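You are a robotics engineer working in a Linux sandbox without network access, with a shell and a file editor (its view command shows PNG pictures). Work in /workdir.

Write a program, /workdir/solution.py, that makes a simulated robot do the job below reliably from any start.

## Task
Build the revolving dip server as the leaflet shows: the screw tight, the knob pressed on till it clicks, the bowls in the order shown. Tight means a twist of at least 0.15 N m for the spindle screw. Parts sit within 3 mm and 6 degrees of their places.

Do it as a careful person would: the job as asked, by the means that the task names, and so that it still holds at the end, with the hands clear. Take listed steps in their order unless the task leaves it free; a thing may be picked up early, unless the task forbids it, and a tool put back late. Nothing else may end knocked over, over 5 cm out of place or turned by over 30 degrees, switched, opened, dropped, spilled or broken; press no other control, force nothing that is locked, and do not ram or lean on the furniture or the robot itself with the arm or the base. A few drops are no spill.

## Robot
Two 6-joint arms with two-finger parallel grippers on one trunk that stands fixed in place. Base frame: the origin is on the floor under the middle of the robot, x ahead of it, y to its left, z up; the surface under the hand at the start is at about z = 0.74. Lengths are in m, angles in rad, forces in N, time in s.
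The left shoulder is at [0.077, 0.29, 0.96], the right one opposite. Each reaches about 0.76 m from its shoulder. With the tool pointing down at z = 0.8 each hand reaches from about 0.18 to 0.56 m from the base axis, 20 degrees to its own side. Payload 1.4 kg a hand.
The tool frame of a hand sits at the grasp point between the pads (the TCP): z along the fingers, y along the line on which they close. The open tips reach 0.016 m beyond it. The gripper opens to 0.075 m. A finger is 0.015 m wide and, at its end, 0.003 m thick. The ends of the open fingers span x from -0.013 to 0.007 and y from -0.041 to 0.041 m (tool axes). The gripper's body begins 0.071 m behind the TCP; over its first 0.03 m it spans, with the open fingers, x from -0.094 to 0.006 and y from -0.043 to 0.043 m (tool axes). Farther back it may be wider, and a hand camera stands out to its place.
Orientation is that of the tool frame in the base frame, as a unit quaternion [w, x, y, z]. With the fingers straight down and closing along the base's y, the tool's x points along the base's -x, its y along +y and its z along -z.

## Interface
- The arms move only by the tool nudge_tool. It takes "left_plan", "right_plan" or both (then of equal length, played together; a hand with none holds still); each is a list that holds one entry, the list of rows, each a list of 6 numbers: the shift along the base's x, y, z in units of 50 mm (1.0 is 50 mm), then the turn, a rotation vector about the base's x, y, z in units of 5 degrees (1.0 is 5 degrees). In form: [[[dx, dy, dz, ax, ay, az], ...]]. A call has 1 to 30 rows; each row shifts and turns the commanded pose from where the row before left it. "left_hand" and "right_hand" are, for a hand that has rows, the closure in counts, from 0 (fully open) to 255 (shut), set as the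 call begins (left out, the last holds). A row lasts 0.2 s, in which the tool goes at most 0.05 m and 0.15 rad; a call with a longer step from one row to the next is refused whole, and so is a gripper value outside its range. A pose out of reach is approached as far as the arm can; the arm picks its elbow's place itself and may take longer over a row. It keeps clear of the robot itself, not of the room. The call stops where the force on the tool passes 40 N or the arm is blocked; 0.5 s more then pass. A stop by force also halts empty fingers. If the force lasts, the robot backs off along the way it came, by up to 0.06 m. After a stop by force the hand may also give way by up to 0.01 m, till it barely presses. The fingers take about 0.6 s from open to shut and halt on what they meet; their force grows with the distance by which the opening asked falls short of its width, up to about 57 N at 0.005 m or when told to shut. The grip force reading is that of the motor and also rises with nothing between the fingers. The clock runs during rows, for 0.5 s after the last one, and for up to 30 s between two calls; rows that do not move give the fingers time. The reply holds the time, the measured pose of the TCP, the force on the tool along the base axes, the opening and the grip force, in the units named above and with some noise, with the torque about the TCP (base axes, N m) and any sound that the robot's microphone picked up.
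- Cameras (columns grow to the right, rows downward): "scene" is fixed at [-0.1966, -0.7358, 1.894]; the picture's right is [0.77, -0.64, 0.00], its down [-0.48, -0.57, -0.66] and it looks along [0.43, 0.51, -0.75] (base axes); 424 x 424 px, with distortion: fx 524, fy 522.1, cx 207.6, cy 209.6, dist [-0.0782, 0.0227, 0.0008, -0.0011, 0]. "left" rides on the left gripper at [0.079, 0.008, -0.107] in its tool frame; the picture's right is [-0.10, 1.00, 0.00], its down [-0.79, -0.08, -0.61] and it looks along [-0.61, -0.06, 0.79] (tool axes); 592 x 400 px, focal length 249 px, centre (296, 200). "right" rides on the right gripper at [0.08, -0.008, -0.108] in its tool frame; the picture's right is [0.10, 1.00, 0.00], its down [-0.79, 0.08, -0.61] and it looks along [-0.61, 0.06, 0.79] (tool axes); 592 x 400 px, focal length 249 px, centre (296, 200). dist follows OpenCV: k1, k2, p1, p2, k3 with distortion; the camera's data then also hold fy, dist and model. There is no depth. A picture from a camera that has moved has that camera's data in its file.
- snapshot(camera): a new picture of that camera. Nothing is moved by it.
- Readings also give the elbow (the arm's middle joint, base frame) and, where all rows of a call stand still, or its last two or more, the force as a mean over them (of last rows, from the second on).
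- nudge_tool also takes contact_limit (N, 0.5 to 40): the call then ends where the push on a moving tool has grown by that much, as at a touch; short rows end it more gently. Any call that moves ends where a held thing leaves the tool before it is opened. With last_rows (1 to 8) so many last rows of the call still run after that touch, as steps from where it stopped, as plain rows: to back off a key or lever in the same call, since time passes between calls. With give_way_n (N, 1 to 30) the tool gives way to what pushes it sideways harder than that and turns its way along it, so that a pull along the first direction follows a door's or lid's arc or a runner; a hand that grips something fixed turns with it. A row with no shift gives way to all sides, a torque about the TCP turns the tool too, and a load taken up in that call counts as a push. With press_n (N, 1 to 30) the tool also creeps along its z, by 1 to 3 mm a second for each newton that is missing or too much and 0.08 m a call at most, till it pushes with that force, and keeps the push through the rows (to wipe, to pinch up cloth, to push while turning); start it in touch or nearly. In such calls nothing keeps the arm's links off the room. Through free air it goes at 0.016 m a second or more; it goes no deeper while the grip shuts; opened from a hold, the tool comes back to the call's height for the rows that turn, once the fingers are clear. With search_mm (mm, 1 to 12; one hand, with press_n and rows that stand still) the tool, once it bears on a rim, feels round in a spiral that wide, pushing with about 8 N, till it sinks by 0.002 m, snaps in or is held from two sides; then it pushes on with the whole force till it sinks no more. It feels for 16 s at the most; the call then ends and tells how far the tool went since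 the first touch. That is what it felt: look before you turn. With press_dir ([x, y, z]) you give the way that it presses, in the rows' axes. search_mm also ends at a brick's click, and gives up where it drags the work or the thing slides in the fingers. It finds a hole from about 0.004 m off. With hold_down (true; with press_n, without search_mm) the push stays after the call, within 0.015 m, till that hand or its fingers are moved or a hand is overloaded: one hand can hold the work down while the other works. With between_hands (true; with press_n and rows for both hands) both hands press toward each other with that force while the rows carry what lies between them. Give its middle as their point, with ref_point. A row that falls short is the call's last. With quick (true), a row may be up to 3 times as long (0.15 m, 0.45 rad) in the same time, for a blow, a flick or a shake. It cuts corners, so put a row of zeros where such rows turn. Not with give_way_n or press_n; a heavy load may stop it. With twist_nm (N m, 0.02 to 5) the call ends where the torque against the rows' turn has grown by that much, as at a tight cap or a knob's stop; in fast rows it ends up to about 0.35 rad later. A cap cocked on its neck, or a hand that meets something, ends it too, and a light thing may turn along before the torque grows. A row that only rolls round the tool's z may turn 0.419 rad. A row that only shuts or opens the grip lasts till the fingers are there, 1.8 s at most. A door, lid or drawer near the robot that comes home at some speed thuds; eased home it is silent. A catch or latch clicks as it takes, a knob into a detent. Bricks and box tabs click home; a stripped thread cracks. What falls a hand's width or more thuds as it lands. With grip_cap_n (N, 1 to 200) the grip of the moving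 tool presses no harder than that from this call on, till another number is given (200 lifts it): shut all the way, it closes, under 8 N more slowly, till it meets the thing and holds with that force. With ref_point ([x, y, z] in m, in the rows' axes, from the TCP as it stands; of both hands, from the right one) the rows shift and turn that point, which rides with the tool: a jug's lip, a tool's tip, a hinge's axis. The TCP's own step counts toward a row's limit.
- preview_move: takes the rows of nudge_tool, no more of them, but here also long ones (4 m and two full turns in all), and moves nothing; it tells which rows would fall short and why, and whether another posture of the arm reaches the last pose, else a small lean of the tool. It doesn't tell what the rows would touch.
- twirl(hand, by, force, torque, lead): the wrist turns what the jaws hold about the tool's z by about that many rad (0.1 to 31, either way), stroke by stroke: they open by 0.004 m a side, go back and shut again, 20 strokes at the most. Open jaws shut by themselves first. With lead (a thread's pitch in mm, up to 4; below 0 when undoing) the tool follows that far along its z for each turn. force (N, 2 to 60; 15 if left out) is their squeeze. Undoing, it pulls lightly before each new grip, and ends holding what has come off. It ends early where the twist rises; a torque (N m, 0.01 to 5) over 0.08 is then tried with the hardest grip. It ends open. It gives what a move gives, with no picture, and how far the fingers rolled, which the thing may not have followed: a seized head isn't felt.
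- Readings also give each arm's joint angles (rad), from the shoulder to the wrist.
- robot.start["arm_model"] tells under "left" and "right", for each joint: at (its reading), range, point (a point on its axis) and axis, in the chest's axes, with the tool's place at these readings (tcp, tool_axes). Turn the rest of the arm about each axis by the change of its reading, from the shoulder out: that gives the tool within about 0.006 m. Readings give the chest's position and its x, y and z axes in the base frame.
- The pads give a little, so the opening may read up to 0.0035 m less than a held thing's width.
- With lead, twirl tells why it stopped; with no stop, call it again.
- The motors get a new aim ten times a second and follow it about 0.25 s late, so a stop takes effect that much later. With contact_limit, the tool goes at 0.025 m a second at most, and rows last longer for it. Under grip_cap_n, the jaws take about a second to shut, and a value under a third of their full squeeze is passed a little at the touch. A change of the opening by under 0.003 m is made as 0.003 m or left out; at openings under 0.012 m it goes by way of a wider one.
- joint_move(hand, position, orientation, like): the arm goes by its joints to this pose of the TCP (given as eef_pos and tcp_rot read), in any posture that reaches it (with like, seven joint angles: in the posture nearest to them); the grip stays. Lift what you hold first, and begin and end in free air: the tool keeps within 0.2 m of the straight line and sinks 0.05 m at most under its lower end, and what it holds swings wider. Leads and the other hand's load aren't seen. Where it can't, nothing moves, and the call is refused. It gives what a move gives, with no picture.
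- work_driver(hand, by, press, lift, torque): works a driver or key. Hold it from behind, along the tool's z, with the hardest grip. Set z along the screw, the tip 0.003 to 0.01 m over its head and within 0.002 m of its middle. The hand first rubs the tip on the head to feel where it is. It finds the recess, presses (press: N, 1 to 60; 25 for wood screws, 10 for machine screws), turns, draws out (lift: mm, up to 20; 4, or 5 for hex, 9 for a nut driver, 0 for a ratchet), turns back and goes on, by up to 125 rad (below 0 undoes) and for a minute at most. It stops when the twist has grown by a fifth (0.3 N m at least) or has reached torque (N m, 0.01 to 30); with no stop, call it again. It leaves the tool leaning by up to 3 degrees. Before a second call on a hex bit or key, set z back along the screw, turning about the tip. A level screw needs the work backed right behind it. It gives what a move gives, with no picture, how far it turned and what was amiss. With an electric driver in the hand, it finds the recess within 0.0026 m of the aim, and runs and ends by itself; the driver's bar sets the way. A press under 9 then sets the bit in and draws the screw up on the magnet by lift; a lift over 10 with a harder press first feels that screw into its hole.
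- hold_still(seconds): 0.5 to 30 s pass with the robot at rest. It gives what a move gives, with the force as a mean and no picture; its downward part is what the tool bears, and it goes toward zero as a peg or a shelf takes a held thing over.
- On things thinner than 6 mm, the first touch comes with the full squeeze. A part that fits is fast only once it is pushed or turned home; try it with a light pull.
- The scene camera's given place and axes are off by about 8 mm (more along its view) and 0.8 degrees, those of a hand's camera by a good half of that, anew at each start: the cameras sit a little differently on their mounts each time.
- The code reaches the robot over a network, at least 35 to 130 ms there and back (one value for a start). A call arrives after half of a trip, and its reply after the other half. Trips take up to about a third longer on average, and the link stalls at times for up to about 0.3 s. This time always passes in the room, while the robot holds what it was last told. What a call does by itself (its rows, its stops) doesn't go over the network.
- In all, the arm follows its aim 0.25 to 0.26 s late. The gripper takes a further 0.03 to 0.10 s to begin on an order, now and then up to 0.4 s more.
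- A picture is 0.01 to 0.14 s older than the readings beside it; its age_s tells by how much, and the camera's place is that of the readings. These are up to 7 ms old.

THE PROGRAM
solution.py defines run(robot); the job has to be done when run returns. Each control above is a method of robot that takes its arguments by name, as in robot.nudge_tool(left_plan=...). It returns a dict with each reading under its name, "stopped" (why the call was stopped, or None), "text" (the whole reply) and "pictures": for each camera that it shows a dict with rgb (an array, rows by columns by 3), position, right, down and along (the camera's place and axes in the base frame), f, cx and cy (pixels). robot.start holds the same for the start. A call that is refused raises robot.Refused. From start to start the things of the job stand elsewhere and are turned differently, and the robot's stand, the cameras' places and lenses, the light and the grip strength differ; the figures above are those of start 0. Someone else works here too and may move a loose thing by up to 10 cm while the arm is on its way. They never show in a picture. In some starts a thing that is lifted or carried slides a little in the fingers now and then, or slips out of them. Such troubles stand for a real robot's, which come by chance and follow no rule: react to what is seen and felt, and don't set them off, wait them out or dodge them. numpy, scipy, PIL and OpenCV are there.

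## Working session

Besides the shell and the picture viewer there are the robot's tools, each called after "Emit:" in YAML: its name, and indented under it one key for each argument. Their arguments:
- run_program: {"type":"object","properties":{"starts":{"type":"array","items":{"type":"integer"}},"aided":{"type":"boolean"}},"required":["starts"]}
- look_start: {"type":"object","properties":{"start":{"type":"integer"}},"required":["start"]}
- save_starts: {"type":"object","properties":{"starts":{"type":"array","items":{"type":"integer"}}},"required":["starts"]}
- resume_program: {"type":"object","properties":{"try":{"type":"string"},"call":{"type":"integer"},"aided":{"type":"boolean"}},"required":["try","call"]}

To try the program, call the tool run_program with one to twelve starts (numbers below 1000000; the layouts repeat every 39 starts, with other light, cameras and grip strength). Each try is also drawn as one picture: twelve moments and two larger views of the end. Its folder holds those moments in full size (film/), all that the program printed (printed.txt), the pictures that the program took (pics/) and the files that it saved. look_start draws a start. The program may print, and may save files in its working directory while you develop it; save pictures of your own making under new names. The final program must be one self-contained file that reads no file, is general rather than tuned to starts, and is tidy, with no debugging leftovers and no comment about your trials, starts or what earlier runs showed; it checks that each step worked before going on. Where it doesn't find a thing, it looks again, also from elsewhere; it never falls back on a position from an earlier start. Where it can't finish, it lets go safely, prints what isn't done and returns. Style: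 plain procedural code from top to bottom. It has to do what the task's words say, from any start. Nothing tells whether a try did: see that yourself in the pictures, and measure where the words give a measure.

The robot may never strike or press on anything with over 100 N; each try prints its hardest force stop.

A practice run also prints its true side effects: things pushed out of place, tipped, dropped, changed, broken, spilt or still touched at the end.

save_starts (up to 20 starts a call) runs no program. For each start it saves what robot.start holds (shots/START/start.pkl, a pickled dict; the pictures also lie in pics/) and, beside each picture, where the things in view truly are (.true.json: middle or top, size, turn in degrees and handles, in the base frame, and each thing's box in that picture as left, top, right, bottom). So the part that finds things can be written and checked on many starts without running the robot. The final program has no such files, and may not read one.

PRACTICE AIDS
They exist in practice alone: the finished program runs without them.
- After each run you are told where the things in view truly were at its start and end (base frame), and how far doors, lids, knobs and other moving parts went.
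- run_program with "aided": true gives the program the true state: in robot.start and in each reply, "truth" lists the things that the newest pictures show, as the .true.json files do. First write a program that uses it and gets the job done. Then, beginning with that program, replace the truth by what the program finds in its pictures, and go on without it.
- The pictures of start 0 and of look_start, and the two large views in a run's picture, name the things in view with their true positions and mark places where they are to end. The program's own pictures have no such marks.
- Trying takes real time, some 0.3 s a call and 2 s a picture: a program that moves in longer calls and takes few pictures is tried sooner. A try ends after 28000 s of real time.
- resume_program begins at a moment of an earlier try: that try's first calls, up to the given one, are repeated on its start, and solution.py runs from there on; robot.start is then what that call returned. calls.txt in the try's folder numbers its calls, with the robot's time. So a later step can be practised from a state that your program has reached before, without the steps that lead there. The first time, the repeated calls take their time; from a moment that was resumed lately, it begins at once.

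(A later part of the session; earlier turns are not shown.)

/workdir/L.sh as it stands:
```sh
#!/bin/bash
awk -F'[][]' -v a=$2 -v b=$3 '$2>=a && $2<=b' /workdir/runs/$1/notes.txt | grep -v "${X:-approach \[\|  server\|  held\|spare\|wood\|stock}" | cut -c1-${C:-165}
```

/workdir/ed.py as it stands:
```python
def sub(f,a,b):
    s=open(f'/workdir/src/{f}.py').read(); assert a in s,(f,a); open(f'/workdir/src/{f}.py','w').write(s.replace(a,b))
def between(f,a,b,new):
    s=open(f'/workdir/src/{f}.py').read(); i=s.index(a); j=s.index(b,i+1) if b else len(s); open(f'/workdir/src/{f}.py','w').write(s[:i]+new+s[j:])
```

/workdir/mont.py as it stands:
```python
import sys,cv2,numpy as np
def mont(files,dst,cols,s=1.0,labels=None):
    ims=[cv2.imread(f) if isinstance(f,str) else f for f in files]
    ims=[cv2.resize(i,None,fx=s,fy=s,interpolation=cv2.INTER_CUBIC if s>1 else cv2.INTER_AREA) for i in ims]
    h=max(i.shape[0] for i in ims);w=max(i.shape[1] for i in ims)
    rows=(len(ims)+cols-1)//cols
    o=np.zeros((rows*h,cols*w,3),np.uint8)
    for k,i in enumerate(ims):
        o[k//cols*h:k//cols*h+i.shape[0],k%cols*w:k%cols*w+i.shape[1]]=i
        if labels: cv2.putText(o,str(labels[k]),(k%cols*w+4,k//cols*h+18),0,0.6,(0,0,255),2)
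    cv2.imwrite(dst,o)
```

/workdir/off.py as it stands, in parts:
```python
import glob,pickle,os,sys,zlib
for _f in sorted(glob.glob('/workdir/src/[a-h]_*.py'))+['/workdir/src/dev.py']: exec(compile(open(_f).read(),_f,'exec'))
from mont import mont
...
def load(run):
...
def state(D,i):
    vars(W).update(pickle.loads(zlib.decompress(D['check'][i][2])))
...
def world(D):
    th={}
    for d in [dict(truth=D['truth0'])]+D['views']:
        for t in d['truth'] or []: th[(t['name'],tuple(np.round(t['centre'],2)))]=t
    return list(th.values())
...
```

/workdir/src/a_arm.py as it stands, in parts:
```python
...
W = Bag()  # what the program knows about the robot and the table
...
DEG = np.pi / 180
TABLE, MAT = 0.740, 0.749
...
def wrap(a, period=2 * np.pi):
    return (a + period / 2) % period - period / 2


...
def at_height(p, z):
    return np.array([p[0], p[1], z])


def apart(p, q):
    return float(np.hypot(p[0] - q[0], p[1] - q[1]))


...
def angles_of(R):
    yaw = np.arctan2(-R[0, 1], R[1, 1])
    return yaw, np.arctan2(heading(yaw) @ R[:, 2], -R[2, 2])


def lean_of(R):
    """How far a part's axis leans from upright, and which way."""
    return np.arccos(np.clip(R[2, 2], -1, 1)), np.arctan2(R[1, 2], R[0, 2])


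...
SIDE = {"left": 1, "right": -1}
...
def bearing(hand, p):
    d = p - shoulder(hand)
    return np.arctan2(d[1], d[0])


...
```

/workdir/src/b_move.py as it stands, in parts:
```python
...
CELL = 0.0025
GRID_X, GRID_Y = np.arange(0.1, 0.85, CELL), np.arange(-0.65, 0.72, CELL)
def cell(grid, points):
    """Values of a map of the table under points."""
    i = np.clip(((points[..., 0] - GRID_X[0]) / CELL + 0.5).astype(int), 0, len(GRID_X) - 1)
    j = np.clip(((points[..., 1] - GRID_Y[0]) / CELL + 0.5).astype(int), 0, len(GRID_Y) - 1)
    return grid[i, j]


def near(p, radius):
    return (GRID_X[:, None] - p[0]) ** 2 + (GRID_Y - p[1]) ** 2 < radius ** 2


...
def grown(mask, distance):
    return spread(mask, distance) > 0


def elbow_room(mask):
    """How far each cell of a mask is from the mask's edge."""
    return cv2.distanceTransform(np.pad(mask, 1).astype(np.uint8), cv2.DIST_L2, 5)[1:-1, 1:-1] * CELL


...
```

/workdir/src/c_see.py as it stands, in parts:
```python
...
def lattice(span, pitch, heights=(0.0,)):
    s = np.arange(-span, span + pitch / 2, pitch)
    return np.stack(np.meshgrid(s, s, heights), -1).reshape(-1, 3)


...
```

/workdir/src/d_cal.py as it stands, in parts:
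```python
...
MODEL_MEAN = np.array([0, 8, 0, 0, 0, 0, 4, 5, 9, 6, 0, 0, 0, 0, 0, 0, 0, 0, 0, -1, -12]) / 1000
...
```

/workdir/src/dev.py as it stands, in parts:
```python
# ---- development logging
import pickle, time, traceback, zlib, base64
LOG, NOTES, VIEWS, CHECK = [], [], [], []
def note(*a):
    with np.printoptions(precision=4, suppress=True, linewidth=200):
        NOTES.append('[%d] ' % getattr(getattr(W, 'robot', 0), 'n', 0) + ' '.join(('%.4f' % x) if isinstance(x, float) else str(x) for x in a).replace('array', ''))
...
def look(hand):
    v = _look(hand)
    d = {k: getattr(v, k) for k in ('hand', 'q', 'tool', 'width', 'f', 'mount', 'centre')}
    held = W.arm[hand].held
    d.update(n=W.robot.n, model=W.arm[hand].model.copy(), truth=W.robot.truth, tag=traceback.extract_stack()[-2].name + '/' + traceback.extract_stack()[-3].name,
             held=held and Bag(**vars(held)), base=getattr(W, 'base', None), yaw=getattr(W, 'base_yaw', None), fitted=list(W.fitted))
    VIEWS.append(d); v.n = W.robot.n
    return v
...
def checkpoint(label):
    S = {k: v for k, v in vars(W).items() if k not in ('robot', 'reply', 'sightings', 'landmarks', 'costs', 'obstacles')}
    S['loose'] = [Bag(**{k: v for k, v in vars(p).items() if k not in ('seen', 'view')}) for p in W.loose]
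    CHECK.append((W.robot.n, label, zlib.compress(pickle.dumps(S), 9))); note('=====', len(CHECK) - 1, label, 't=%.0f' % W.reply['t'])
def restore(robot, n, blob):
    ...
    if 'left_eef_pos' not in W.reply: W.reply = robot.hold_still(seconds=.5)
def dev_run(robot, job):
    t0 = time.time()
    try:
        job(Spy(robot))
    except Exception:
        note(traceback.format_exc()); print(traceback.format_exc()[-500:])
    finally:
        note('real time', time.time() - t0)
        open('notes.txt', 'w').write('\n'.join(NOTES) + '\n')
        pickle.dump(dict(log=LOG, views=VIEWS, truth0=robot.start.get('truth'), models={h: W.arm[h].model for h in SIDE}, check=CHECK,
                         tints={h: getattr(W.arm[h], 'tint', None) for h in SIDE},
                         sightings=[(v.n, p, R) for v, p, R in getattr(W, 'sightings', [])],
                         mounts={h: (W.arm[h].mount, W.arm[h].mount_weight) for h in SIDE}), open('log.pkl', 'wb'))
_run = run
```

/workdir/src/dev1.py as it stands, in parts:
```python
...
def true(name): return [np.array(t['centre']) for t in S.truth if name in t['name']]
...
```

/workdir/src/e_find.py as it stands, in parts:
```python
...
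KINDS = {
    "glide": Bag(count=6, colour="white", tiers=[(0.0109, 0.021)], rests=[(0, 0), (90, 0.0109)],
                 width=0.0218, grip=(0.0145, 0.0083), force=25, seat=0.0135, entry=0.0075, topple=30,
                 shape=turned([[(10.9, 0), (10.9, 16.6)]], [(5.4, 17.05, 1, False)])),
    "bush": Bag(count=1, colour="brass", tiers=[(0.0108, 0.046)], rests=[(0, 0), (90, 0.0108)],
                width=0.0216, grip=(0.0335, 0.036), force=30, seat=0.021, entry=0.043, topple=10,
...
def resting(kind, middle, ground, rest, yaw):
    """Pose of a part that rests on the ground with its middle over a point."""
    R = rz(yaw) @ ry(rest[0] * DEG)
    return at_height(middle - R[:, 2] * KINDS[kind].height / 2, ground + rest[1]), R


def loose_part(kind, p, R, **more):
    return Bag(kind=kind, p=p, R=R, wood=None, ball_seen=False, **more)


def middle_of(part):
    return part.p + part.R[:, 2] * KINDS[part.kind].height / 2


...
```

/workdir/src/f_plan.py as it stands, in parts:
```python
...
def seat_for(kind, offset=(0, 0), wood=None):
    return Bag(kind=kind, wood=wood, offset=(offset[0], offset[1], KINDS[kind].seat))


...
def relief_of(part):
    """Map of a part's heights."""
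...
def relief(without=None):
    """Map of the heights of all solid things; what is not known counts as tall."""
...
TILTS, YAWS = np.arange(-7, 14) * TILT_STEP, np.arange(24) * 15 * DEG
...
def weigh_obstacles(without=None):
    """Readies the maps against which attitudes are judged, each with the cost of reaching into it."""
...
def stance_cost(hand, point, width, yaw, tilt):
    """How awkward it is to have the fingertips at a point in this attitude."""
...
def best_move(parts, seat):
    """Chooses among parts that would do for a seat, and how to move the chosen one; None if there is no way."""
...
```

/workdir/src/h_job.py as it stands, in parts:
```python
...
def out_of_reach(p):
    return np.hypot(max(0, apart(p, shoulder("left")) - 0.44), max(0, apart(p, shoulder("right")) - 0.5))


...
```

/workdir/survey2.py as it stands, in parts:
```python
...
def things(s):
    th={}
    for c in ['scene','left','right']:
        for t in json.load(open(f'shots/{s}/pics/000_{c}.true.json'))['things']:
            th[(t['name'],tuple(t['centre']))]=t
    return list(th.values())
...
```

```bash
cd /workdir && rm -f runs/024_start*/log.pkl.bak; python3 - <<'EOF'
from off import *
import gc
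for r in sorted(glob.glob('runs/024_*/log.pkl')):
    D=pickle.load(open(r,'rb'))
    for d in D['views']:
        if d['held']: d['held'].loose=None
    pickle.dump(D,open(r,'wb')); print(r,os.path.getsize(r)>>20)
D=load('024_start30')
for t in world(D):
    if any(k in t['name'] for k in ('key','parts board','pyramid')): print({k:v for k,v in t.items() if k!='box'})
EOF
cat survey2.py | head -30; python3 - <<'EOF'
import json,glob
for s in range(39):
    N=set()
    for f in glob.glob(f'/workdir/shots/{s}/pics/*.true.json'):
        j=json.load(open(f)); j=j if isinstance(j,list) else j.get('things',j)
        N|={t['name'] for t in j}
    print(s,[k for k in ('screw','knob','key','first server parts','second server parts','washer','bush') if not any(k in n for n in N)],end='; ')
EOF
```

```text
runs/024_start13/log.pkl 1
runs/024_start24/log.pkl 1
runs/024_start30/log.pkl 1
runs/024_start35/log.pkl 1
import json,collections,numpy as np,pickle
def things(s):
    th={}
    for c in ['scene','left','right']:
        for t in json.load(open(f'shots/{s}/pics/000_{c}.true.json'))['things']:
            th[(t['name'],tuple(t['centre']))]=t
    return list(th.values())
if __name__=='__main__':
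  L=np.array([.06,.3]);R=np.array([.06,-.3])
  for s in range(39):
    T=things(s)
    g=lambda n:[t for t in T if n in t['name']]
    d=lambda t,A:np.linalg.norm(np.array(t['centre'][:2])-A)
    b=g('base')[0]
    print(s,b['centre'][:2],b['yaw'],'L%.2f R%.2f'%(d(b,L),d(b,R)),'top',g('top')[0]['centre'][:2],'%.2f'%d(g('top')[0],L),'gl %.2f-%.2f'%(min(d(t,L) for t in g('glide')),max(d(t,L) for t in g('glide'))),'bowl %.2f-%.2f'%(min(d(t,R) for t in g('bowl')),max(d(t,R) for t in g('bowl'))),'bush %.2f'%d(g('bush')[0],R),'wash %.2f'%d(g('wash')[0],R),'scr',['%.2f'%d(t,R) for t in g('screw')])
0 ['knob', 'key', 'first server parts', 'second server parts']; 1 ['knob', 'key', 'first server parts', 'second server parts']; 2 ['knob', 'key', 'first server parts', 'second server parts']; 3 ['knob', 'key', 'first server parts', 'second server parts']; 4 ['knob', 'key', 'first server parts', 'second server parts']; 5 ['knob', 'key', 'first server parts', 'second server parts']; 6 ['knob', 'key', 'first server parts', 'second server parts']; 7 ['knob', 'key', 'first server parts', 'second server parts']; 8 ['knob', 'key', 'first server parts', 'second server parts']; 9 ['knob', 'key', 'first server parts', 'second server parts']; 10 ['knob', 'key', 'first server parts', 'second server parts']; 11 ['knob', 'key', 'first server parts', 'second server parts']; 12 ['knob', 'key', 'first server parts', 'second server parts']; 13 ['knob', 'key', 'first server parts', 'second server parts']; 14 ['knob', 'key', 'first server parts', 'second server parts']; 15 ['knob', 'key', 'first server parts', 'second server parts']; 16 ['knob', 'key', 'first server parts', 'second server parts']; 17 ['knob', 'key', 'first server parts', 'second server parts']; 18 ['knob', 'key', 'first server parts', 'second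 server parts']; 19 ['knob', 'key', 'first server parts', 'second server parts']; 20 ['knob', 'key', 'first server parts', 'second server parts']; 21 ['knob', 'key', 'first server parts', 'second server parts']; 22 ['knob', 'key', 'first server parts', 'second server parts']; 23 ['knob', 'key', 'first server parts', 'second server parts']; 24 ['knob', 'key', 'first server parts', 'second server parts']; 25 ['knob', 'key', 'first server parts', 'second server parts']; 26 ['knob', 'key', 'first server parts', 'second server parts']; 27 ['knob', 'key', 'first server parts', 'second server parts']; 28 ['knob', 'key', 'first server parts', 'second server parts']; 29 ['knob', 'key', 'first server parts', 'second server parts']; 30 ['knob', 'key', 'first server parts', 'second server parts']; 31 ['knob', 'key', 'first server parts', 'second server parts']; 32 ['knob', 'key', 'first server parts', 'second server parts']; 33 ['knob', 'key', 'first server parts', 'second server parts']; 34 ['knob', 'key', 'first server parts', 'second server parts']; 35 ['screw', 'key', 'first server parts', 'second server parts']; 36 ['first server parts', 'second server parts']; 37 ['knob', 'key', 'first server parts', 'second server parts']; 38 ['knob', 'key', 'first server parts', 'second server parts']; 
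```

```bash
cd /workdir && python3 - <<'EOF'
from ed import *
s=open('src/dev.py').read()
s=s.replace("held=held and Bag(**vars(held))","held=held and Bag(**{**vars(held), 'loose': None})")
s=s.replace("import pickle, time, traceback, zlib, base64","import pickle, time, traceback, zlib, base64, resource")
s=s.replace("""'t=%.0f' % W.reply['t'])""","""'t=%.0f' % W.reply['t'], usage()); save()""")
s=s.replace("""def dev_run(robot, job):
    t0 = time.time()
""","""def usage():
    u = resource.getrusage(resource.RUSAGE_SELF); return 'mem %d cpu %.0f' % (u.ru_maxrss >> 10, u.ru_utime + u.ru_stime)
def save():
    open('notes.txt', 'w').write('\\n'.join(NOTES) + '\\n')
    pickle.dump(dict(log=LOG, views=VIEWS, truth0=W.robot.start.get('truth'), models={h: W.arm[h].model for h in SIDE}, check=CHECK,
                     tints={h: getattr(W.arm[h], 'tint', None) for h in SIDE},
                     sightings=[(v.n, p, R) for v, p, R in getattr(W, 'sightings', [])],
                     mounts={h: (W.arm[h].mount, W.arm[h].mount_weight) for h in SIDE}), open('log.pkl', 'wb'))
_list_parts = list_parts
def list_parts(*a):
    _list_parts(*a); checkpoint('listed')
def dev_run(robot, job):
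    t0 = time.time()
""")
i=s.index("        note('real time'"); j=s.index("_run = run")
s=s[:i]+"        note('real time', time.time() - t0, usage()); save()\n"+s[j:]
open('src/dev.py','w').write(s)
EOF
grep -n "held" src/dev.py | head; python3 - <<'EOF'
from off import *
D=load('024_start30'); state(D,0)
for side in (-1,1):
    m=(W.ground>TABLE+.001)&(side*(GRID_Y-W.middle[1])>0)
    (c,sz,a)=cv2.minAreaRect(cv2.findNonZero(m.astype(np.uint8))); print(GRID_X[0]+c[1]*CELL,GRID_Y[0]+c[0]*CELL,np.array(sz)*CELL,a)
i,j=np.nonzero(W.key); print(GRID_X[[i.min(),i.max()]],GRID_Y[[j.min(),j.max()]])
print([(p.kind,p.p.round(3)) for p in W.loose if p.kind in('washer','knob','screw')])
h=relief(); im=cv2.applyColorMap((np.clip((np.maximum(h,.76*W.clutter)-.74)/.11,0,1)*255).astype(np.uint8),cv2.COLORMAP_VIRIDIS)
im2=(np.dstack([W.bare,W.region,W.clutter])*255).astype(np.uint8)
mont([np.ascontiguousarray(im[::-1,::-1]),np.ascontiguousarray(im2[::-1,::-1])],'v/a.png',1,1.5,['relief','bare/region/clutter'])
EOF
```

```text
24:    held = W.arm[hand].held
26:             held=held and Bag(**{**vars(held), 'loose': None}), base=getattr(W, 'base', None), yaw=getattr(W, 'base_yaw', None), fitted=list(W.fitted))
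0.47375 -0.1875 [0.3175 0.28  ] 90.0
0.46876510620117184 0.3979020690917968 [0.32   0.2821] 88.97696685791016
[0.4075 0.4425] [-0.28   -0.1975]
[('screw', array([ 0.425, -0.137,  0.752])), ('knob', array([ 0.436, -0.065,  0.748])), ('washer', array([ 0.346, -0.155,  0.755]))]
```

View /workdir/v/a.png

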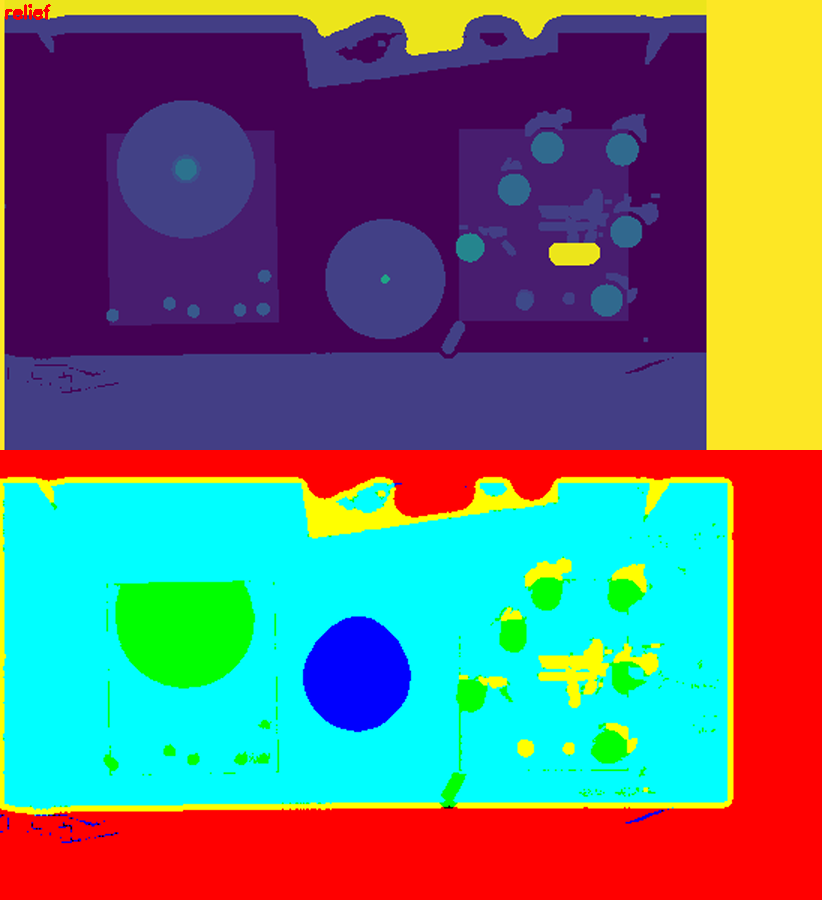

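```bash
cd /workdir && cat > tw.py <<'EOF'
from off import *
from survey2 import things
import time
def rect(c,sx,sy): return (abs(GRID_X[:,None]-c[0])<sx/2)&(abs(GRID_Y-c[1])<sy/2)
KNOB={26:(.349,-.227),30:(.443,-.07)}
def build_world(s,keyw=.035):
    T=things(s); g=lambda n:[t for t in T if n in t['name'].split()[-1]]
    W.arm={h:Bag(model=MODEL_MEAN.copy(),held=None) for h in SIDE}; W.robot=Bag(n=0); W.barred=[]; W.empty=[]
    w=np.array(g('washer')[0]['centre']); W.middle=W.base=at_height(g('base')[0]['centre'],TABLE); W.base_yaw=0.; W.fitted=[]
    W.ground=np.full((len(GRID_X),len(GRID_Y)),TABLE,np.float32)
    W.ground[rect(w+[.125,-.031,0],.32,.28)|rect(w+[.125,.555,0],.32,.28)]=MAT
    area=(abs(GRID_X[:,None]-W.middle[0])<.32)&(abs(GRID_Y-W.middle[1])<.62)&(GRID_X[:,None]>w[0]-.09)&(GRID_X[:,None]<w[0]+.38)
    W.key=rect(w+[.076,-.081,0],keyw,.083); W.region=area; W.loose=[]
    for kind in KINDS:
        for t in g(kind):
            spec=KINDS[kind]; c=np.array(t['centre']); gr=float(cell(W.ground,c))
            if kind=='top': p,R=at_height(c,MAT),np.eye(3)
            else: p,R=resting(kind,c,gr,spec.rests[int(t['tilt']>45)],t['yaw']*DEG)
            part=loose_part(kind,p,R); part.ball_seen=True; part.wood=t['name'].split()[0] if kind=='bowl' else None; W.loose.append(part)
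    if s in KNOB: W.loose.append(loose_part('knob',at_height(KNOB[s],MAT),np.eye(3)))
    W.clutter=near(w,.018)|near(w+[0,-.075,0],.012)
    W.bare=area&~W.clutter&~W.key&(sum(relief_of(p) for p in W.loose)==0)&~near(W.base,.1)
    room = elbow_room((W.bare & (W.ground < TABLE + 0.001)) | near(W.base, 0.112))
    apart_from_tall = elbow_room((relief() < 0.772) | near(W.base, 0.105))
    goals = [W.base + shift for shift in lattice(0.18, 0.005) if cell(apart_from_tall, W.base + shift) > 0.125 and cell(room, np.linspace(W.base, W.base + shift, 20)).min() > 0.105]
    goal = min(goals + [W.base], key=lambda p: out_of_reach(p) + 0.1 * apart(p, W.base))
    if out_of_reach(W.base)-out_of_reach(goal)>.04: W.bare|=near(W.base,.112); W.base=goal
    return w
def done(kinds):
    for p in W.loose:
        if p.kind in kinds: W.bare|=grown(relief_of(p)>0,.003)&(p.kind!='washer')
    W.loose=[p for p in W.loose if p.kind not in kinds]
    W.fitted+=[seat_for(k) for k in kinds if k!='glide']
def show(m): return 'NONE' if m is None else '%s %.0f %s%s'%(m.hand[0],m.cost,np.degrees([wrap(angles_of(m.take)[0]-bearing(m.hand,m.loose.p)),angles_of(m.take)[1],m.grasp.skew]).round().astype(int),('E' if m.grasp.ends else '')+('>' if m.goal else ''))
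if __name__=='__main__':
  for s in [int(a) for a in sys.argv[1:]] or range(39):
    w=build_world(s); done(('glide','bush','top','washer'))
    S=[p for p in W.loose if p.kind=='screw']
    if not S: continue
    t0=time.time(); a=show(best_move(S,seat_for('screw'))); dt=time.time()-t0
    W.loose=S; b=show(best_move(S,seat_for('screw')))
    print(s,(middle_of(S[0])-w-[.076,-.081,0])[:2].round(3),round(lean_of(S[0].R)[1]/DEG),'|',a,'|',b,'%.0fs'%dt,flush=True)
EOF
time python3 tw.py
```

```text
0 [-0.002  0.066] -161 | r 29 [ 93 -20   0]E> | r 28 [ 93 -20   0]E> 5s
1 [-0.06  -0.006] 143 | r 50 [-53  30 -20]> | r 50 [-53  30 -20]> 3s
2 [0.028 0.101] -165 | r 18 [ 0 -5  0]> | r 18 [ 0 -5  0]> 4s
3 [-0.079 -0.029] -82 | r 10 [-91 -35   0] | r 10 [-91 -35   0] 0s
4 [-0.041  0.004] -114 | r 20 [53 50  0] | r 20 [53 50  0] 4s
5 [-0.072  0.119] -178 | l 17 [55 45  0] | l 17 [55 45  0] 4s
6 [-0.021  0.117] -107 | r 16 [30  5  0]> | r 16 [30  5  0]> 4s
7 [-0.035 -0.034] -40 | r 44 [10 45 40]> | r 44 [10 45 40]> 2s
8 [-0.013  0.074] -139 | r 23 [ 42 -10  20]> | r 21 [ 22 -25   0]> 4s
9 [-0.049  0.015] 126 | l 32 [ 7 50  0] | l 32 [ 7 50  0] 3s
10 [-0.028  0.127] 102 | r 15 [ 78 -15   0] | r 15 [ 78 -15   0] 0s
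11 [-0.048 -0.006] -133 | NONE | l 35 [17 45  0]E> 2s
12 [0.055 0.101] 110 | r 12 [ 93 -20   0] | r 12 [ 93 -20   0] 0s
13 [0.037 0.014] -168 | NONE | NONE 2s
14 [0.038 0.092] 54 | r 15 [ 32 -15   0] | r 15 [ 32 -15   0] 0s
15 [-0.041  0.065] 179 | l 32 [46 45  0] | r 31 [-45  25 -20]> 4s
16 [0.04  0.073] 52 | r 17 [ 48 -15   0] | r 16 [ 48 -15   0] 2s
17 [-0.076  0.011] 0 | r 3 [40 20  0] | r 3 [40 20  0] 0s
18 [-0.062  0.129] 165 | l 10 [33 45  0] | l 10 [33 45  0] 0s
19 [-0.065  0.043] 163 | r 33 [-7 45  0] | r 33 [-7 45  0] 4s
20 [-0.081 -0.014] 106 | r 33 [ 78  25 -40]> | r 33 [ 78  25 -40]> 3s
21 [-0.043  0.035] -89 | r 31 [ 8 35  0]E> | r 31 [ 8 35  0]E> 3s
22 [-0.066  0.012] 0 | r 3 [-36  20   0] | r 3 [-36  20   0] 0s
23 [-0.039  0.03 ] 112 | r 12 [108 -30   0] | r 12 [108 -30   0] 0s
24 [-0.078 -0.035] -153 | r 10 [49 45  0] | r 10 [49 45  0] 0s
25 [-0.041  0.074] 136 | r 30 [-20  20  20]> | r 30 [-20  20  20]> 3s
26 [-0.034 -0.007] -18 | NONE | NONE 2s
27 [-0.006  0.081] 68 | r 12 [ 48 -15   0] | r 12 [ 48 -15   0] 0s
28 [0.001 0.07 ] -143 | r 27 [ 46 -10  20]> | r 27 [ 46 -10  20]> 4s
29 [-0.045  0.01 ] 97 | r 33 [ 6 35  0]E> | r 16 [ 96 -35   0] 3s
30 [0.011 0.112] 165 | l 10 [33 45  0] | l 10 [33 45  0] 0s
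31 [0.136 0.002] -44 | r 17 [-47   5   0]> | r 17 [-47   5   0]> 3s
32 [-0.036  0.113] -89 | r 20 [86 -5  0]> | r 20 [86 -5  0]> 3s
33 [-0.007  0.109] 118 | l 11 [-4 45  0] | l 11 [-4 45  0] 0s
34 [-0.054 -0.032] -94 | r 10 [-77 -30   0] | r 10 [-77 -30   0] 0s
36 [-0.065  0.04 ] 177 | r 26 [-9 20  0]> | r 26 [-9 20  0]> 3s
37 [0.021 0.116] 103 | r 10 [ 96 -30   0] | r 10 [ 96 -30   0] 0s
38 [0.018 0.113] 33 | r 24 [12 15  0]> | r 24 [12 15  0]> 4s
real	2m43.638s
user	2m43.413s
sys	0m0.271s
```

```bash
cd /workdir && cat > tw2.py <<'EOF'
from tw import *
for s in (26,13,11):
  for keyw,alone in ((.035,False),(.035,True),(.026,False)):
    w=build_world(s,keyw); done(('glide','bush','top','washer'))
    S=[p for p in W.loose if p.kind=='screw']
    if alone: W.loose=S
    weigh_obstacles(S[0]); pt=middle_of(S[0]); ax=lean_of(S[0].R)[1]
    print(s,keyw,alone,'axis',round(ax/DEG))
    for hand in SIDE:
        out=[]
        for yaw in np.arange(-120,121,10):
            c=[stance_cost(hand,pt,.02,yaw*DEG,t) for t in TILTS]
            if min(c)<99: out.append('%d:%.0f@%d'%(yaw,min(c),TILTS[np.argmin(c)]/DEG))
        print('  ',hand[0],' '.join(out))
EOF
python3 tw2.py; python3 - <<'EOF'
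import cv2,glob
from mont import mont
F=['runs/024_start26/pics/%s_right.png'%n for n in (1302,1305,1308,1311,1314,1318,1321,1324,1327)]
mont([cv2.imread(f) for f in F],'v/a.png',3,.8,[f[-14:] for f in F])
EOF
```

```text
26 0.035 False axis -18
   l 
   r 
26 0.035 True axis -18
   l -20:33@50
   r -20:27@45 -10:26@40 0:26@40 10:26@40 20:27@45
26 0.026 False axis -18
   l 
   r 
13 0.035 False axis -168
   l 
   r -30:23@-20 -20:28@-10 -10:28@-5 0:28@0 10:28@0 20:28@-5 30:23@-20
13 0.035 True axis -168
   l 
   r -30:23@-20 -20:24@-25 -10:24@-25 0:24@-25 10:23@-25 20:23@-25 30:23@-20
13 0.026 False axis -168
   l 
   r -40:23@-20 -30:22@-14 -20:23@-20 -10:23@-20 0:23@-20 10:23@-20 20:23@-20 30:22@-14 40:23@-14 50:23@-20 60:24@-25
11 0.035 False axis -133
   l -50:27@45 -40:26@40 -30:25@35 -20:26@35
   r -50:28@45 -40:26@40 -30:25@35 -20:24@29 120:26@-29
11 0.035 True axis -133
   l -50:27@45 -40:26@40 -30:25@35 -20:26@35 -10:28@40 0:32@45
   r -50:28@45 -40:26@40 -30:25@35 -20:24@29 -10:24@29 0:24@29 10:24@29 20:24@29 30:25@35 40:26@40 50:27@45 60:28@50 70:28@50 120:26@-29
11 0.026 False axis -133
   l -50:27@45 -40:26@40 -30:25@35 -20:26@35
   r -50:28@45 -40:26@40 -30:25@35 -20:24@29 110:26@-35 120:25@-25
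```

View /workdir/v/a.png

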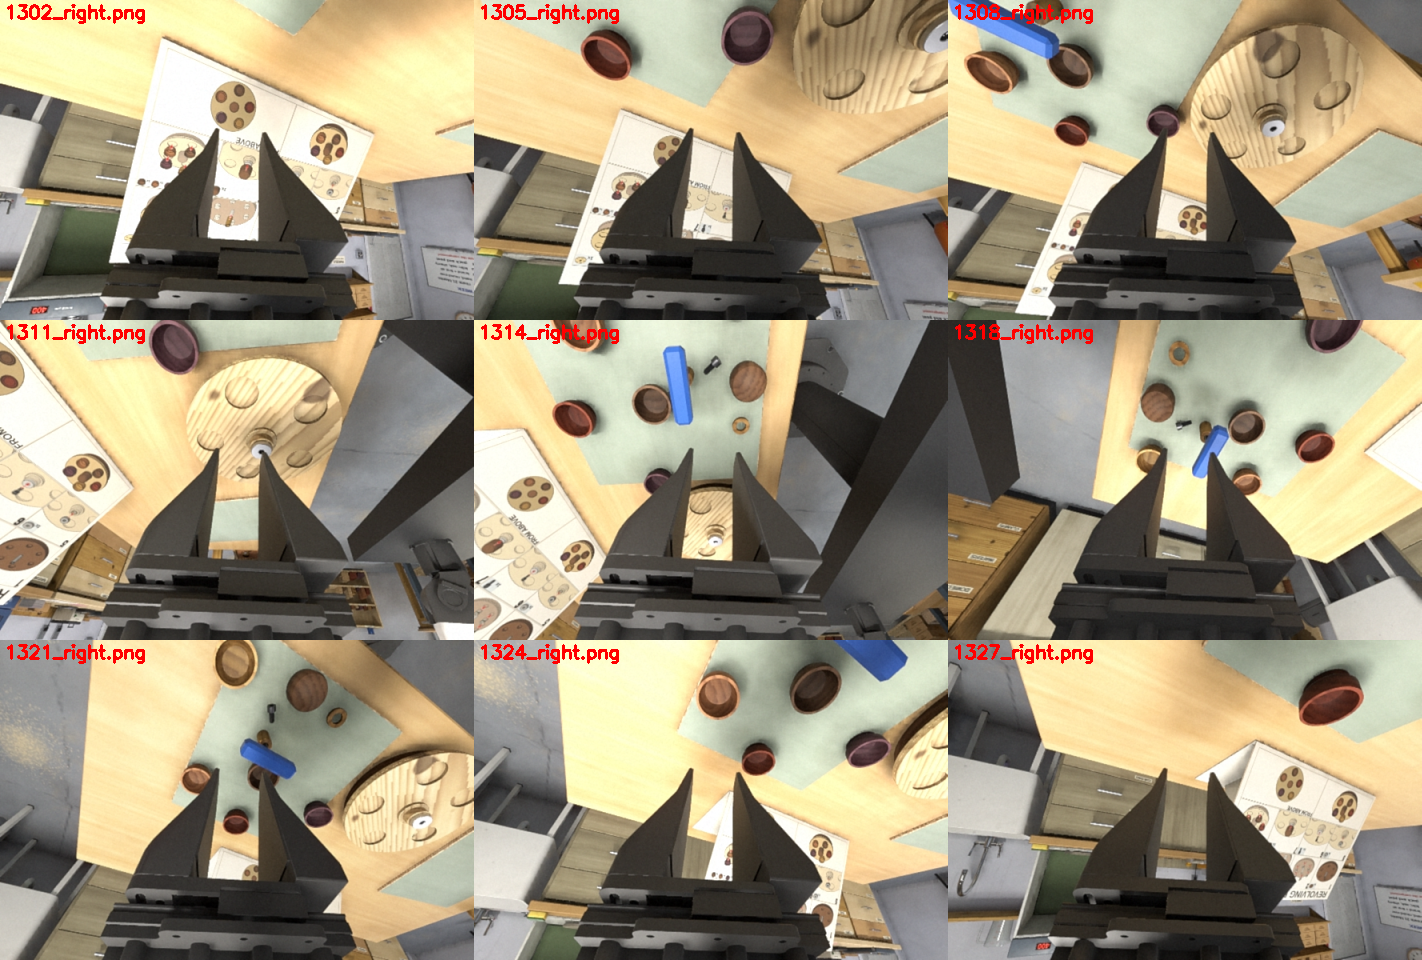

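```bash
cd /workdir && grep -h "stroke" runs/024_start13/notes.txt | tail -7 | cut -c1-170; grep -h "stroke" runs/024_start30/notes.txt | tail -3 | cut -c1-170; grep -h "stroke" runs/024_start35/notes.txt | tail -4 | cut -c1-170; grep -h "stock\|spare\|SEARCH\|NO WAY" runs/024_start35/notes.txt | cut -c1-700; ./L.sh 024_start13 280 292 | cut -c1-250
```

```text
[606] stroke 175 4.37 [0.07, -0.01, 0.07] 0.0122 26.2000 [(108.0, [0.798, 0.824]), (3.0, [0.74, 0.804])]
[619] stroke 174 4.85 [-0.01, -0.03, 0.07] 0.0122 52.4000 [(-65.0, [0.797, 0.823]), (3.0, [0.74, 0.804])]
[630] stroke 174 5.33 [0.12, 0.08, 0.03] 0.0118 53.1000 [(125.0, [0.797, 0.823]), (3.0, [0.74, 0.804])]
[641] stroke 89 5.58 [0.08, 0.01, -0.03] 0.0117 53.3000 [(63.0, [0.796, 0.822]), (3.0, [0.74, 0.804])]
[652] stroke 47 5.71 [0.04, 0.03, -0.06] 0.0115 53.2000 [(44.0, [0.796, 0.822]), (3.0, [0.74, 0.804])]
[663] stroke 54 5.86 [0.06, 0.01, 0.0] 0.0117 52.5000 [(41.0, [0.796, 0.822]), (3.0, [0.74, 0.804])]
[675] stroke 58 6.02 [0.04, -0.06, -0.03] 0.0118 53.0000 [(38.0, [0.796, 0.822]), (3.0, [0.74, 0.804])]
[688] stroke 174 5.34 [0.02, -0.01, 0.04] 0.0116 53.7000 [(89.0, [0.797, 0.823]), (9.0, [0.74, 0.804])]
[699] stroke 66 5.52 [0.01, -0.05, -0.03] 0.0116 54.2000 [(33.0, [0.796, 0.822]), (9.0, [0.74, 0.804])]
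[710] stroke 29 5.60 [0.0, 0.06, -0.05] 0.0116 53.8000 [(11.0, [0.796, 0.822]), (9.0, [0.74, 0.804])]
[669] stroke 174 6.30 [0.02, 0.01, 0.16] 0.0115 53.1000 [(117.0, [0.796, 0.822]), (57.0, [0.74, 0.804])]
[681] stroke 174 6.78 [-0.04, 0.05, 0.14] 0.0115 52.1000 [(111.0, [0.796, 0.822]), (57.0, [0.74, 0.804])]
[692] stroke 130 7.14 [0.02, 0.03, 0.05] 0.0118 52.5000 [(108.0, [0.796, 0.822]), (57.0, [0.74, 0.804])]
[704] stroke 7 7.19 [-0.02, -0.04, 0.01] 0.0115 53.3000 [(108.0, [0.796, 0.822]), (57.0, [0.74, 0.804])]
[104]   spare glide 0.73 [0.794 0.137 0.751] True
[104]   spare glide 0.53 [0.619 0.565 0.751] True
[104]   spare glide 0.51 [ 0.295 -0.237  0.751] True
[104]   spare screw 0.51 [ 0.783 -0.271  0.743] True
[104]   spare glide 0.51 [0.796 0.553 0.751] True
[104]   spare washer 0.50 [ 0.785 -0.247  0.746] False
[104]   spare washer 0.50 [0.781 0.06  0.746] False
[104]   spare washer 0.50 [0.783 0.017 0.746] False
[104]   spare washer 0.50 [ 0.791 -0.152  0.74 ] False
[104]   spare screw 0.49 [ 0.777 -0.151  0.74 ] False
[104]   spare washer 0.49 [ 0.784 -0.179  0.746] False
[104]   spare washer 0.49 [ 0.783 -0.153  0.746] False
[104]   spare washer 0.49 [ 0.793 -0.247  0.74 ] False
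[104]   spare glide 0.49 [ 0.802 -0.252  0.751] True
[104]   spare washer 0.48 [0.792 0.015 0.74 ] False
[104]   spare washer 0.48 [0.781 0.036 0.746] False
[104]   spare bush 0.48 [ 0.497 -0.475  0.749] False
[104]   spare washer 0.48 [0.79  0.058 0.74 ] False
[104]   spare washer 0.47 [ 0.792 -0.178  0.74 ] False
[104]   spare screw 0.46 [0.412 0.326 0.749] False
[104]   spare glide 0.46 [0.303 0.006 0.751] True
[104]   spare screw 0.46 [0.723 0.554 0.743] True
[104]   spare screw 0.46 [0.77  0.037 0.74 ] False
[104]   spare washer 0.46 [ 0.792 -0.131  0.74 ] False
[104]   spare screw 0.45 [ 0.771 -0.17   0.74 ] False
[104]   spare washer 0.45 [ 0.784 -0.132  0.746] False
[104]   spare screw 0.44 [ 0.617 -0.338  0.749] False
[104]   spare glide 0.43 [ 0.786 -0.139  0.751] True
[104]   spare washer 0.42 [0.778 0.103 0.746] False
[104]   spare washer 0.42 [0.789 0.041 0.74 ] False
[104]   spare washer 0.42 [0.786 0.096 0.74 ] False
[104]   spare screw 0.42 [ 0.583 -0.233  0.749] False
[104]   spare screw 0.42 [0.387 0.561 0.74 ] False
[104]   spare screw 0.40 [0.472 0.559 0.741] False
[104]   spare glide 0.39 [0.294 0.045 0.751] True
[104]   spare screw 0.39 [0.351 0.559 0.74 ] False
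[104]   spare glide 0.39 [ 0.792 -0.196  0.751] True
[104]   spare screw 0.38 [ 0.557 -0.32   0.749] False
[104]   spare washer 0.38 [ 0.385 -0.663  0.74 ] False
[104]   spare glide 0.38 [0.517 0.56  0.751] True
[104]   spare screw 0.38 [ 0.541 -0.33   0.749] False
[104]   spare glide 0.37 [ 0.303 -0.043  0.751] True
[104]   spare screw 0.35 [ 0.641 -0.318  0.749] False
[104]   spare glide 0.34 [0.353 0.562 0.751] True
[104]   spare screw 0.32 [0.472 0.159 0.749] False
[104]   spare screw 0.27 [0.421 0.167 0.749] False
[104]   spare screw 0.23 [0.474 0.109 0.749] False
[104]   spare glide 0.64 [0.792 0.138 0.751] True
[104]   spare washer 0.55 [0.78  0.022 0.746] False
[104]   spare washer 0.53 [ 0.79  -0.152  0.74 ] False
[104]   spare washer 0.52 [ 0.782 -0.169  0.746] False
[104]   spare glide 0.52 [0.631 0.561 0.751] True
[104]   spare washer 0.50 [0.788 0.028 0.74 ] False
[104]   spare screw 0.49 [ 0.775 -0.151  0.74 ] False
[104]   spare washer 0.49 [ 0.791 -0.176  0.74 ] False
[104]   spare screw 0.49 [ 0.786 -0.268  0.743] True
[104]   spare washer 0.48 [0.78  0.057 0.746] False
[104]   spare screw 0.48 [ 0.772 -0.164  0.74 ] False
[104]   spare screw 0.48 [0.41  0.326 0.749] False
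[104]   spare bush 0.48 [ 0.497 -0.474  0.749] False
[104]   spare glide 0.47 [0.616 0.565 0.751] True
[104]   spare washer 0.46 [0.78  0.042 0.746] False
[104]   spare washer 0.46 [0.79  0.055 0.74 ] False
[104]   spare screw 0.46 [0.423 0.341 0.752] True
[104]   spare washer 0.46 [ 0.782 -0.2    0.746] False
[104]   spare washer 0.46 [ 0.79  -0.195  0.74 ] False
[104]   spare glide 0.45 [ 0.293 -0.156  0.751] True
[104]   spare glide 0.44 [ 0.403 -0.655  0.751] True
[104]   spare washer 0.44 [0.779 0.14  0.746] False
[104]   spare screw 0.43 [0.769 0.037 0.74 ] False
[104]   spare screw 0.40 [0.469 0.556 0.741] False
[104]   spare screw 0.40 [ 0.617 -0.337  0.749] False
[104]   spare screw 0.39 [ 0.556 -0.32   0.749] False
[104]   spare glide 0.39 [ 0.293 -0.132  0.751] True
[104]   spare glide 0.38 [ 0.301 -0.045  0.751] True
[104]   spare glide 0.37 [0.514 0.559 0.751] True
[104]   spare screw 0.37 [0.384 0.561 0.74 ] False
[104]   spare glide 0.36 [ 0.3   -0.068  0.751] True
[104]   spare glide 0.35 [ 0.301 -0.004  0.751] True
[104]   spare screw 0.33 [ 0.64  -0.318  0.749] False
[104]   spare screw 0.30 [0.471 0.159 0.749] False
[104]   spare screw 0.21 [0.475 0.109 0.749] False
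[104]   spare screw 0.13 [0.421 0.167 0.749] False
[104] stock [('bowl', ([ 0.592, -0.266,  0.749]), ''), ('screw', ([ 0.456, -0.265,  0.752]), 'lies'), ('bowl', ([ 0.649, -0.354,  0.75 ]), ''), ('glide', ([0.419, 0.309, 0.749]), ''), ('washer', ([ 0.397, -0.324,  0.755]), ''), ('glide', ([0.427, 0.346, 0.749]), ''), ('glide', ([0.421, 0.193, 0.749]), ''), ('bowl', ([ 0.682, -0.475,  0.749]), ''), ('glide', ([0.437, 0.258, 0.749]), ''), ('bowl', ([ 0.563, -0.358,  0.749]), ''), ('glide', ([0.478, 0.132, 0.75 ]), ''), ('glide', ([0.436, 0.114, 0.749]), ''), ('bowl', ([ 0.581, -0.477,  0.749]), ''), ('knob', ([ 0.517, -0.259,  0.75 ]), ''), ('top', ([0.596, 0.257, 0.748]), '')]
[311] NO WAY bush []
[311] SEARCH bush
[369]   spare washer 0.56 [ 0.791 -0.166  0.74 ] False
[369]   spare screw 0.55 [ 0.789 -0.267  0.743] True
[369]   spare washer 0.54 [ 0.783 -0.166  0.746] False
[369]   spare washer 0.51 [0.789 0.063 0.74 ] False
[369]   spare washer 0.50 [ 0.786 -0.26   0.746] False
[369]   spare washer 0.50 [0.788 0.046 0.74 ] False
[369]   spare screw 0.50 [ 0.776 -0.164  0.74 ] False
[369]   spare washer 0.49 [0.78  0.064 0.746] False
[369]   spare washer 0.49 [ 0.793 -0.257  0.74 ] False
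[369]   spare washer 0.48 [0.78  0.047 0.746] False
[369]   spare screw 0.48 [0.771 0.044 0.74 ] False
[369]   spare screw 0.47 [ 0.555 -0.32   0.749] False
[369]   spare screw 0.47 [ 0.775 -0.15   0.74 ] False
[369]   spare screw 0.44 [ 0.555 -0.258  0.749] False
[369]   spare washer 0.43 [ 0.786 -0.151  0.746] False
[369]   spare washer 0.40 [0.783 0.085 0.746] False
[369]   spare screw 0.40 [0.473 0.558 0.74 ] False
[369]   spare screw 0.39 [ 0.569 -0.437  0.749] False
[369]   spare screw 0.36 [ 0.64  -0.319  0.749] False
[369]   spare screw 0.36 [ 0.639 -0.319  0.749] False
[369] stock [('screw', ([ 0.457, -0.265,  0.752]), 'lies'), ('bowl', ([ 0.592, -0.266,  0.749]), ''), ('bowl', ([ 0.649, -0.354,  0.75 ]), ''), ('washer', ([ 0.397, -0.325,  0.755]), ''), ('bowl', ([ 0.564, -0.357,  0.749]), ''), ('bowl', ([ 0.682, -0.475,  0.75 ]), ''), ('knob', ([ 0.517, -0.261,  0.75 ]), ''), ('bowl', ([ 0.581, -0.478,  0.749]), ''), ('bush', ([ 0.497, -0.474,  0.749]), ''), ('top', ([0.596, 0.256, 0.749]), '')]
[283]    sits 0.92 36 0.80 [ 0.5 -0.5  2.2] [-0.004  0.005 -0.001]
[283]    released glide err [-14.    2.7  -0.2] tilt 0 1 z [0.754, 0.775]
[283] ===== 5 glide t=412
[287] ! None ["right hand out of reach, approached as far as the arm can: row 3 (row 3: the arm would meet the robot's body; short by 0.003 m and 0.0 rad)"]
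[288] ! None ['right hand out of reach, approached as far as the arm can: row 6 (row 6: joint 4 at its end (1 is at the shoulder); short by 0.014 m and 0.0 rad)']
[289] ! None ["right hand out of reach, approached as far as the arm can: row 3 (row 3: the arm would meet the robot's body; short by 0.009 m and 0.0 rad)"]
[290] ! None ['right hand out of reach, approached as far as the arm can: row 6 (row 6: joint 4 at its end (1 is at the shoulder); short by 0.007 m and 0.0 rad)']
[290] move glide left 36.2 [0.172 0.204 0.751] [   2.  -30. -105.  -30.    0.] [0.262 0.078 0.751]
```

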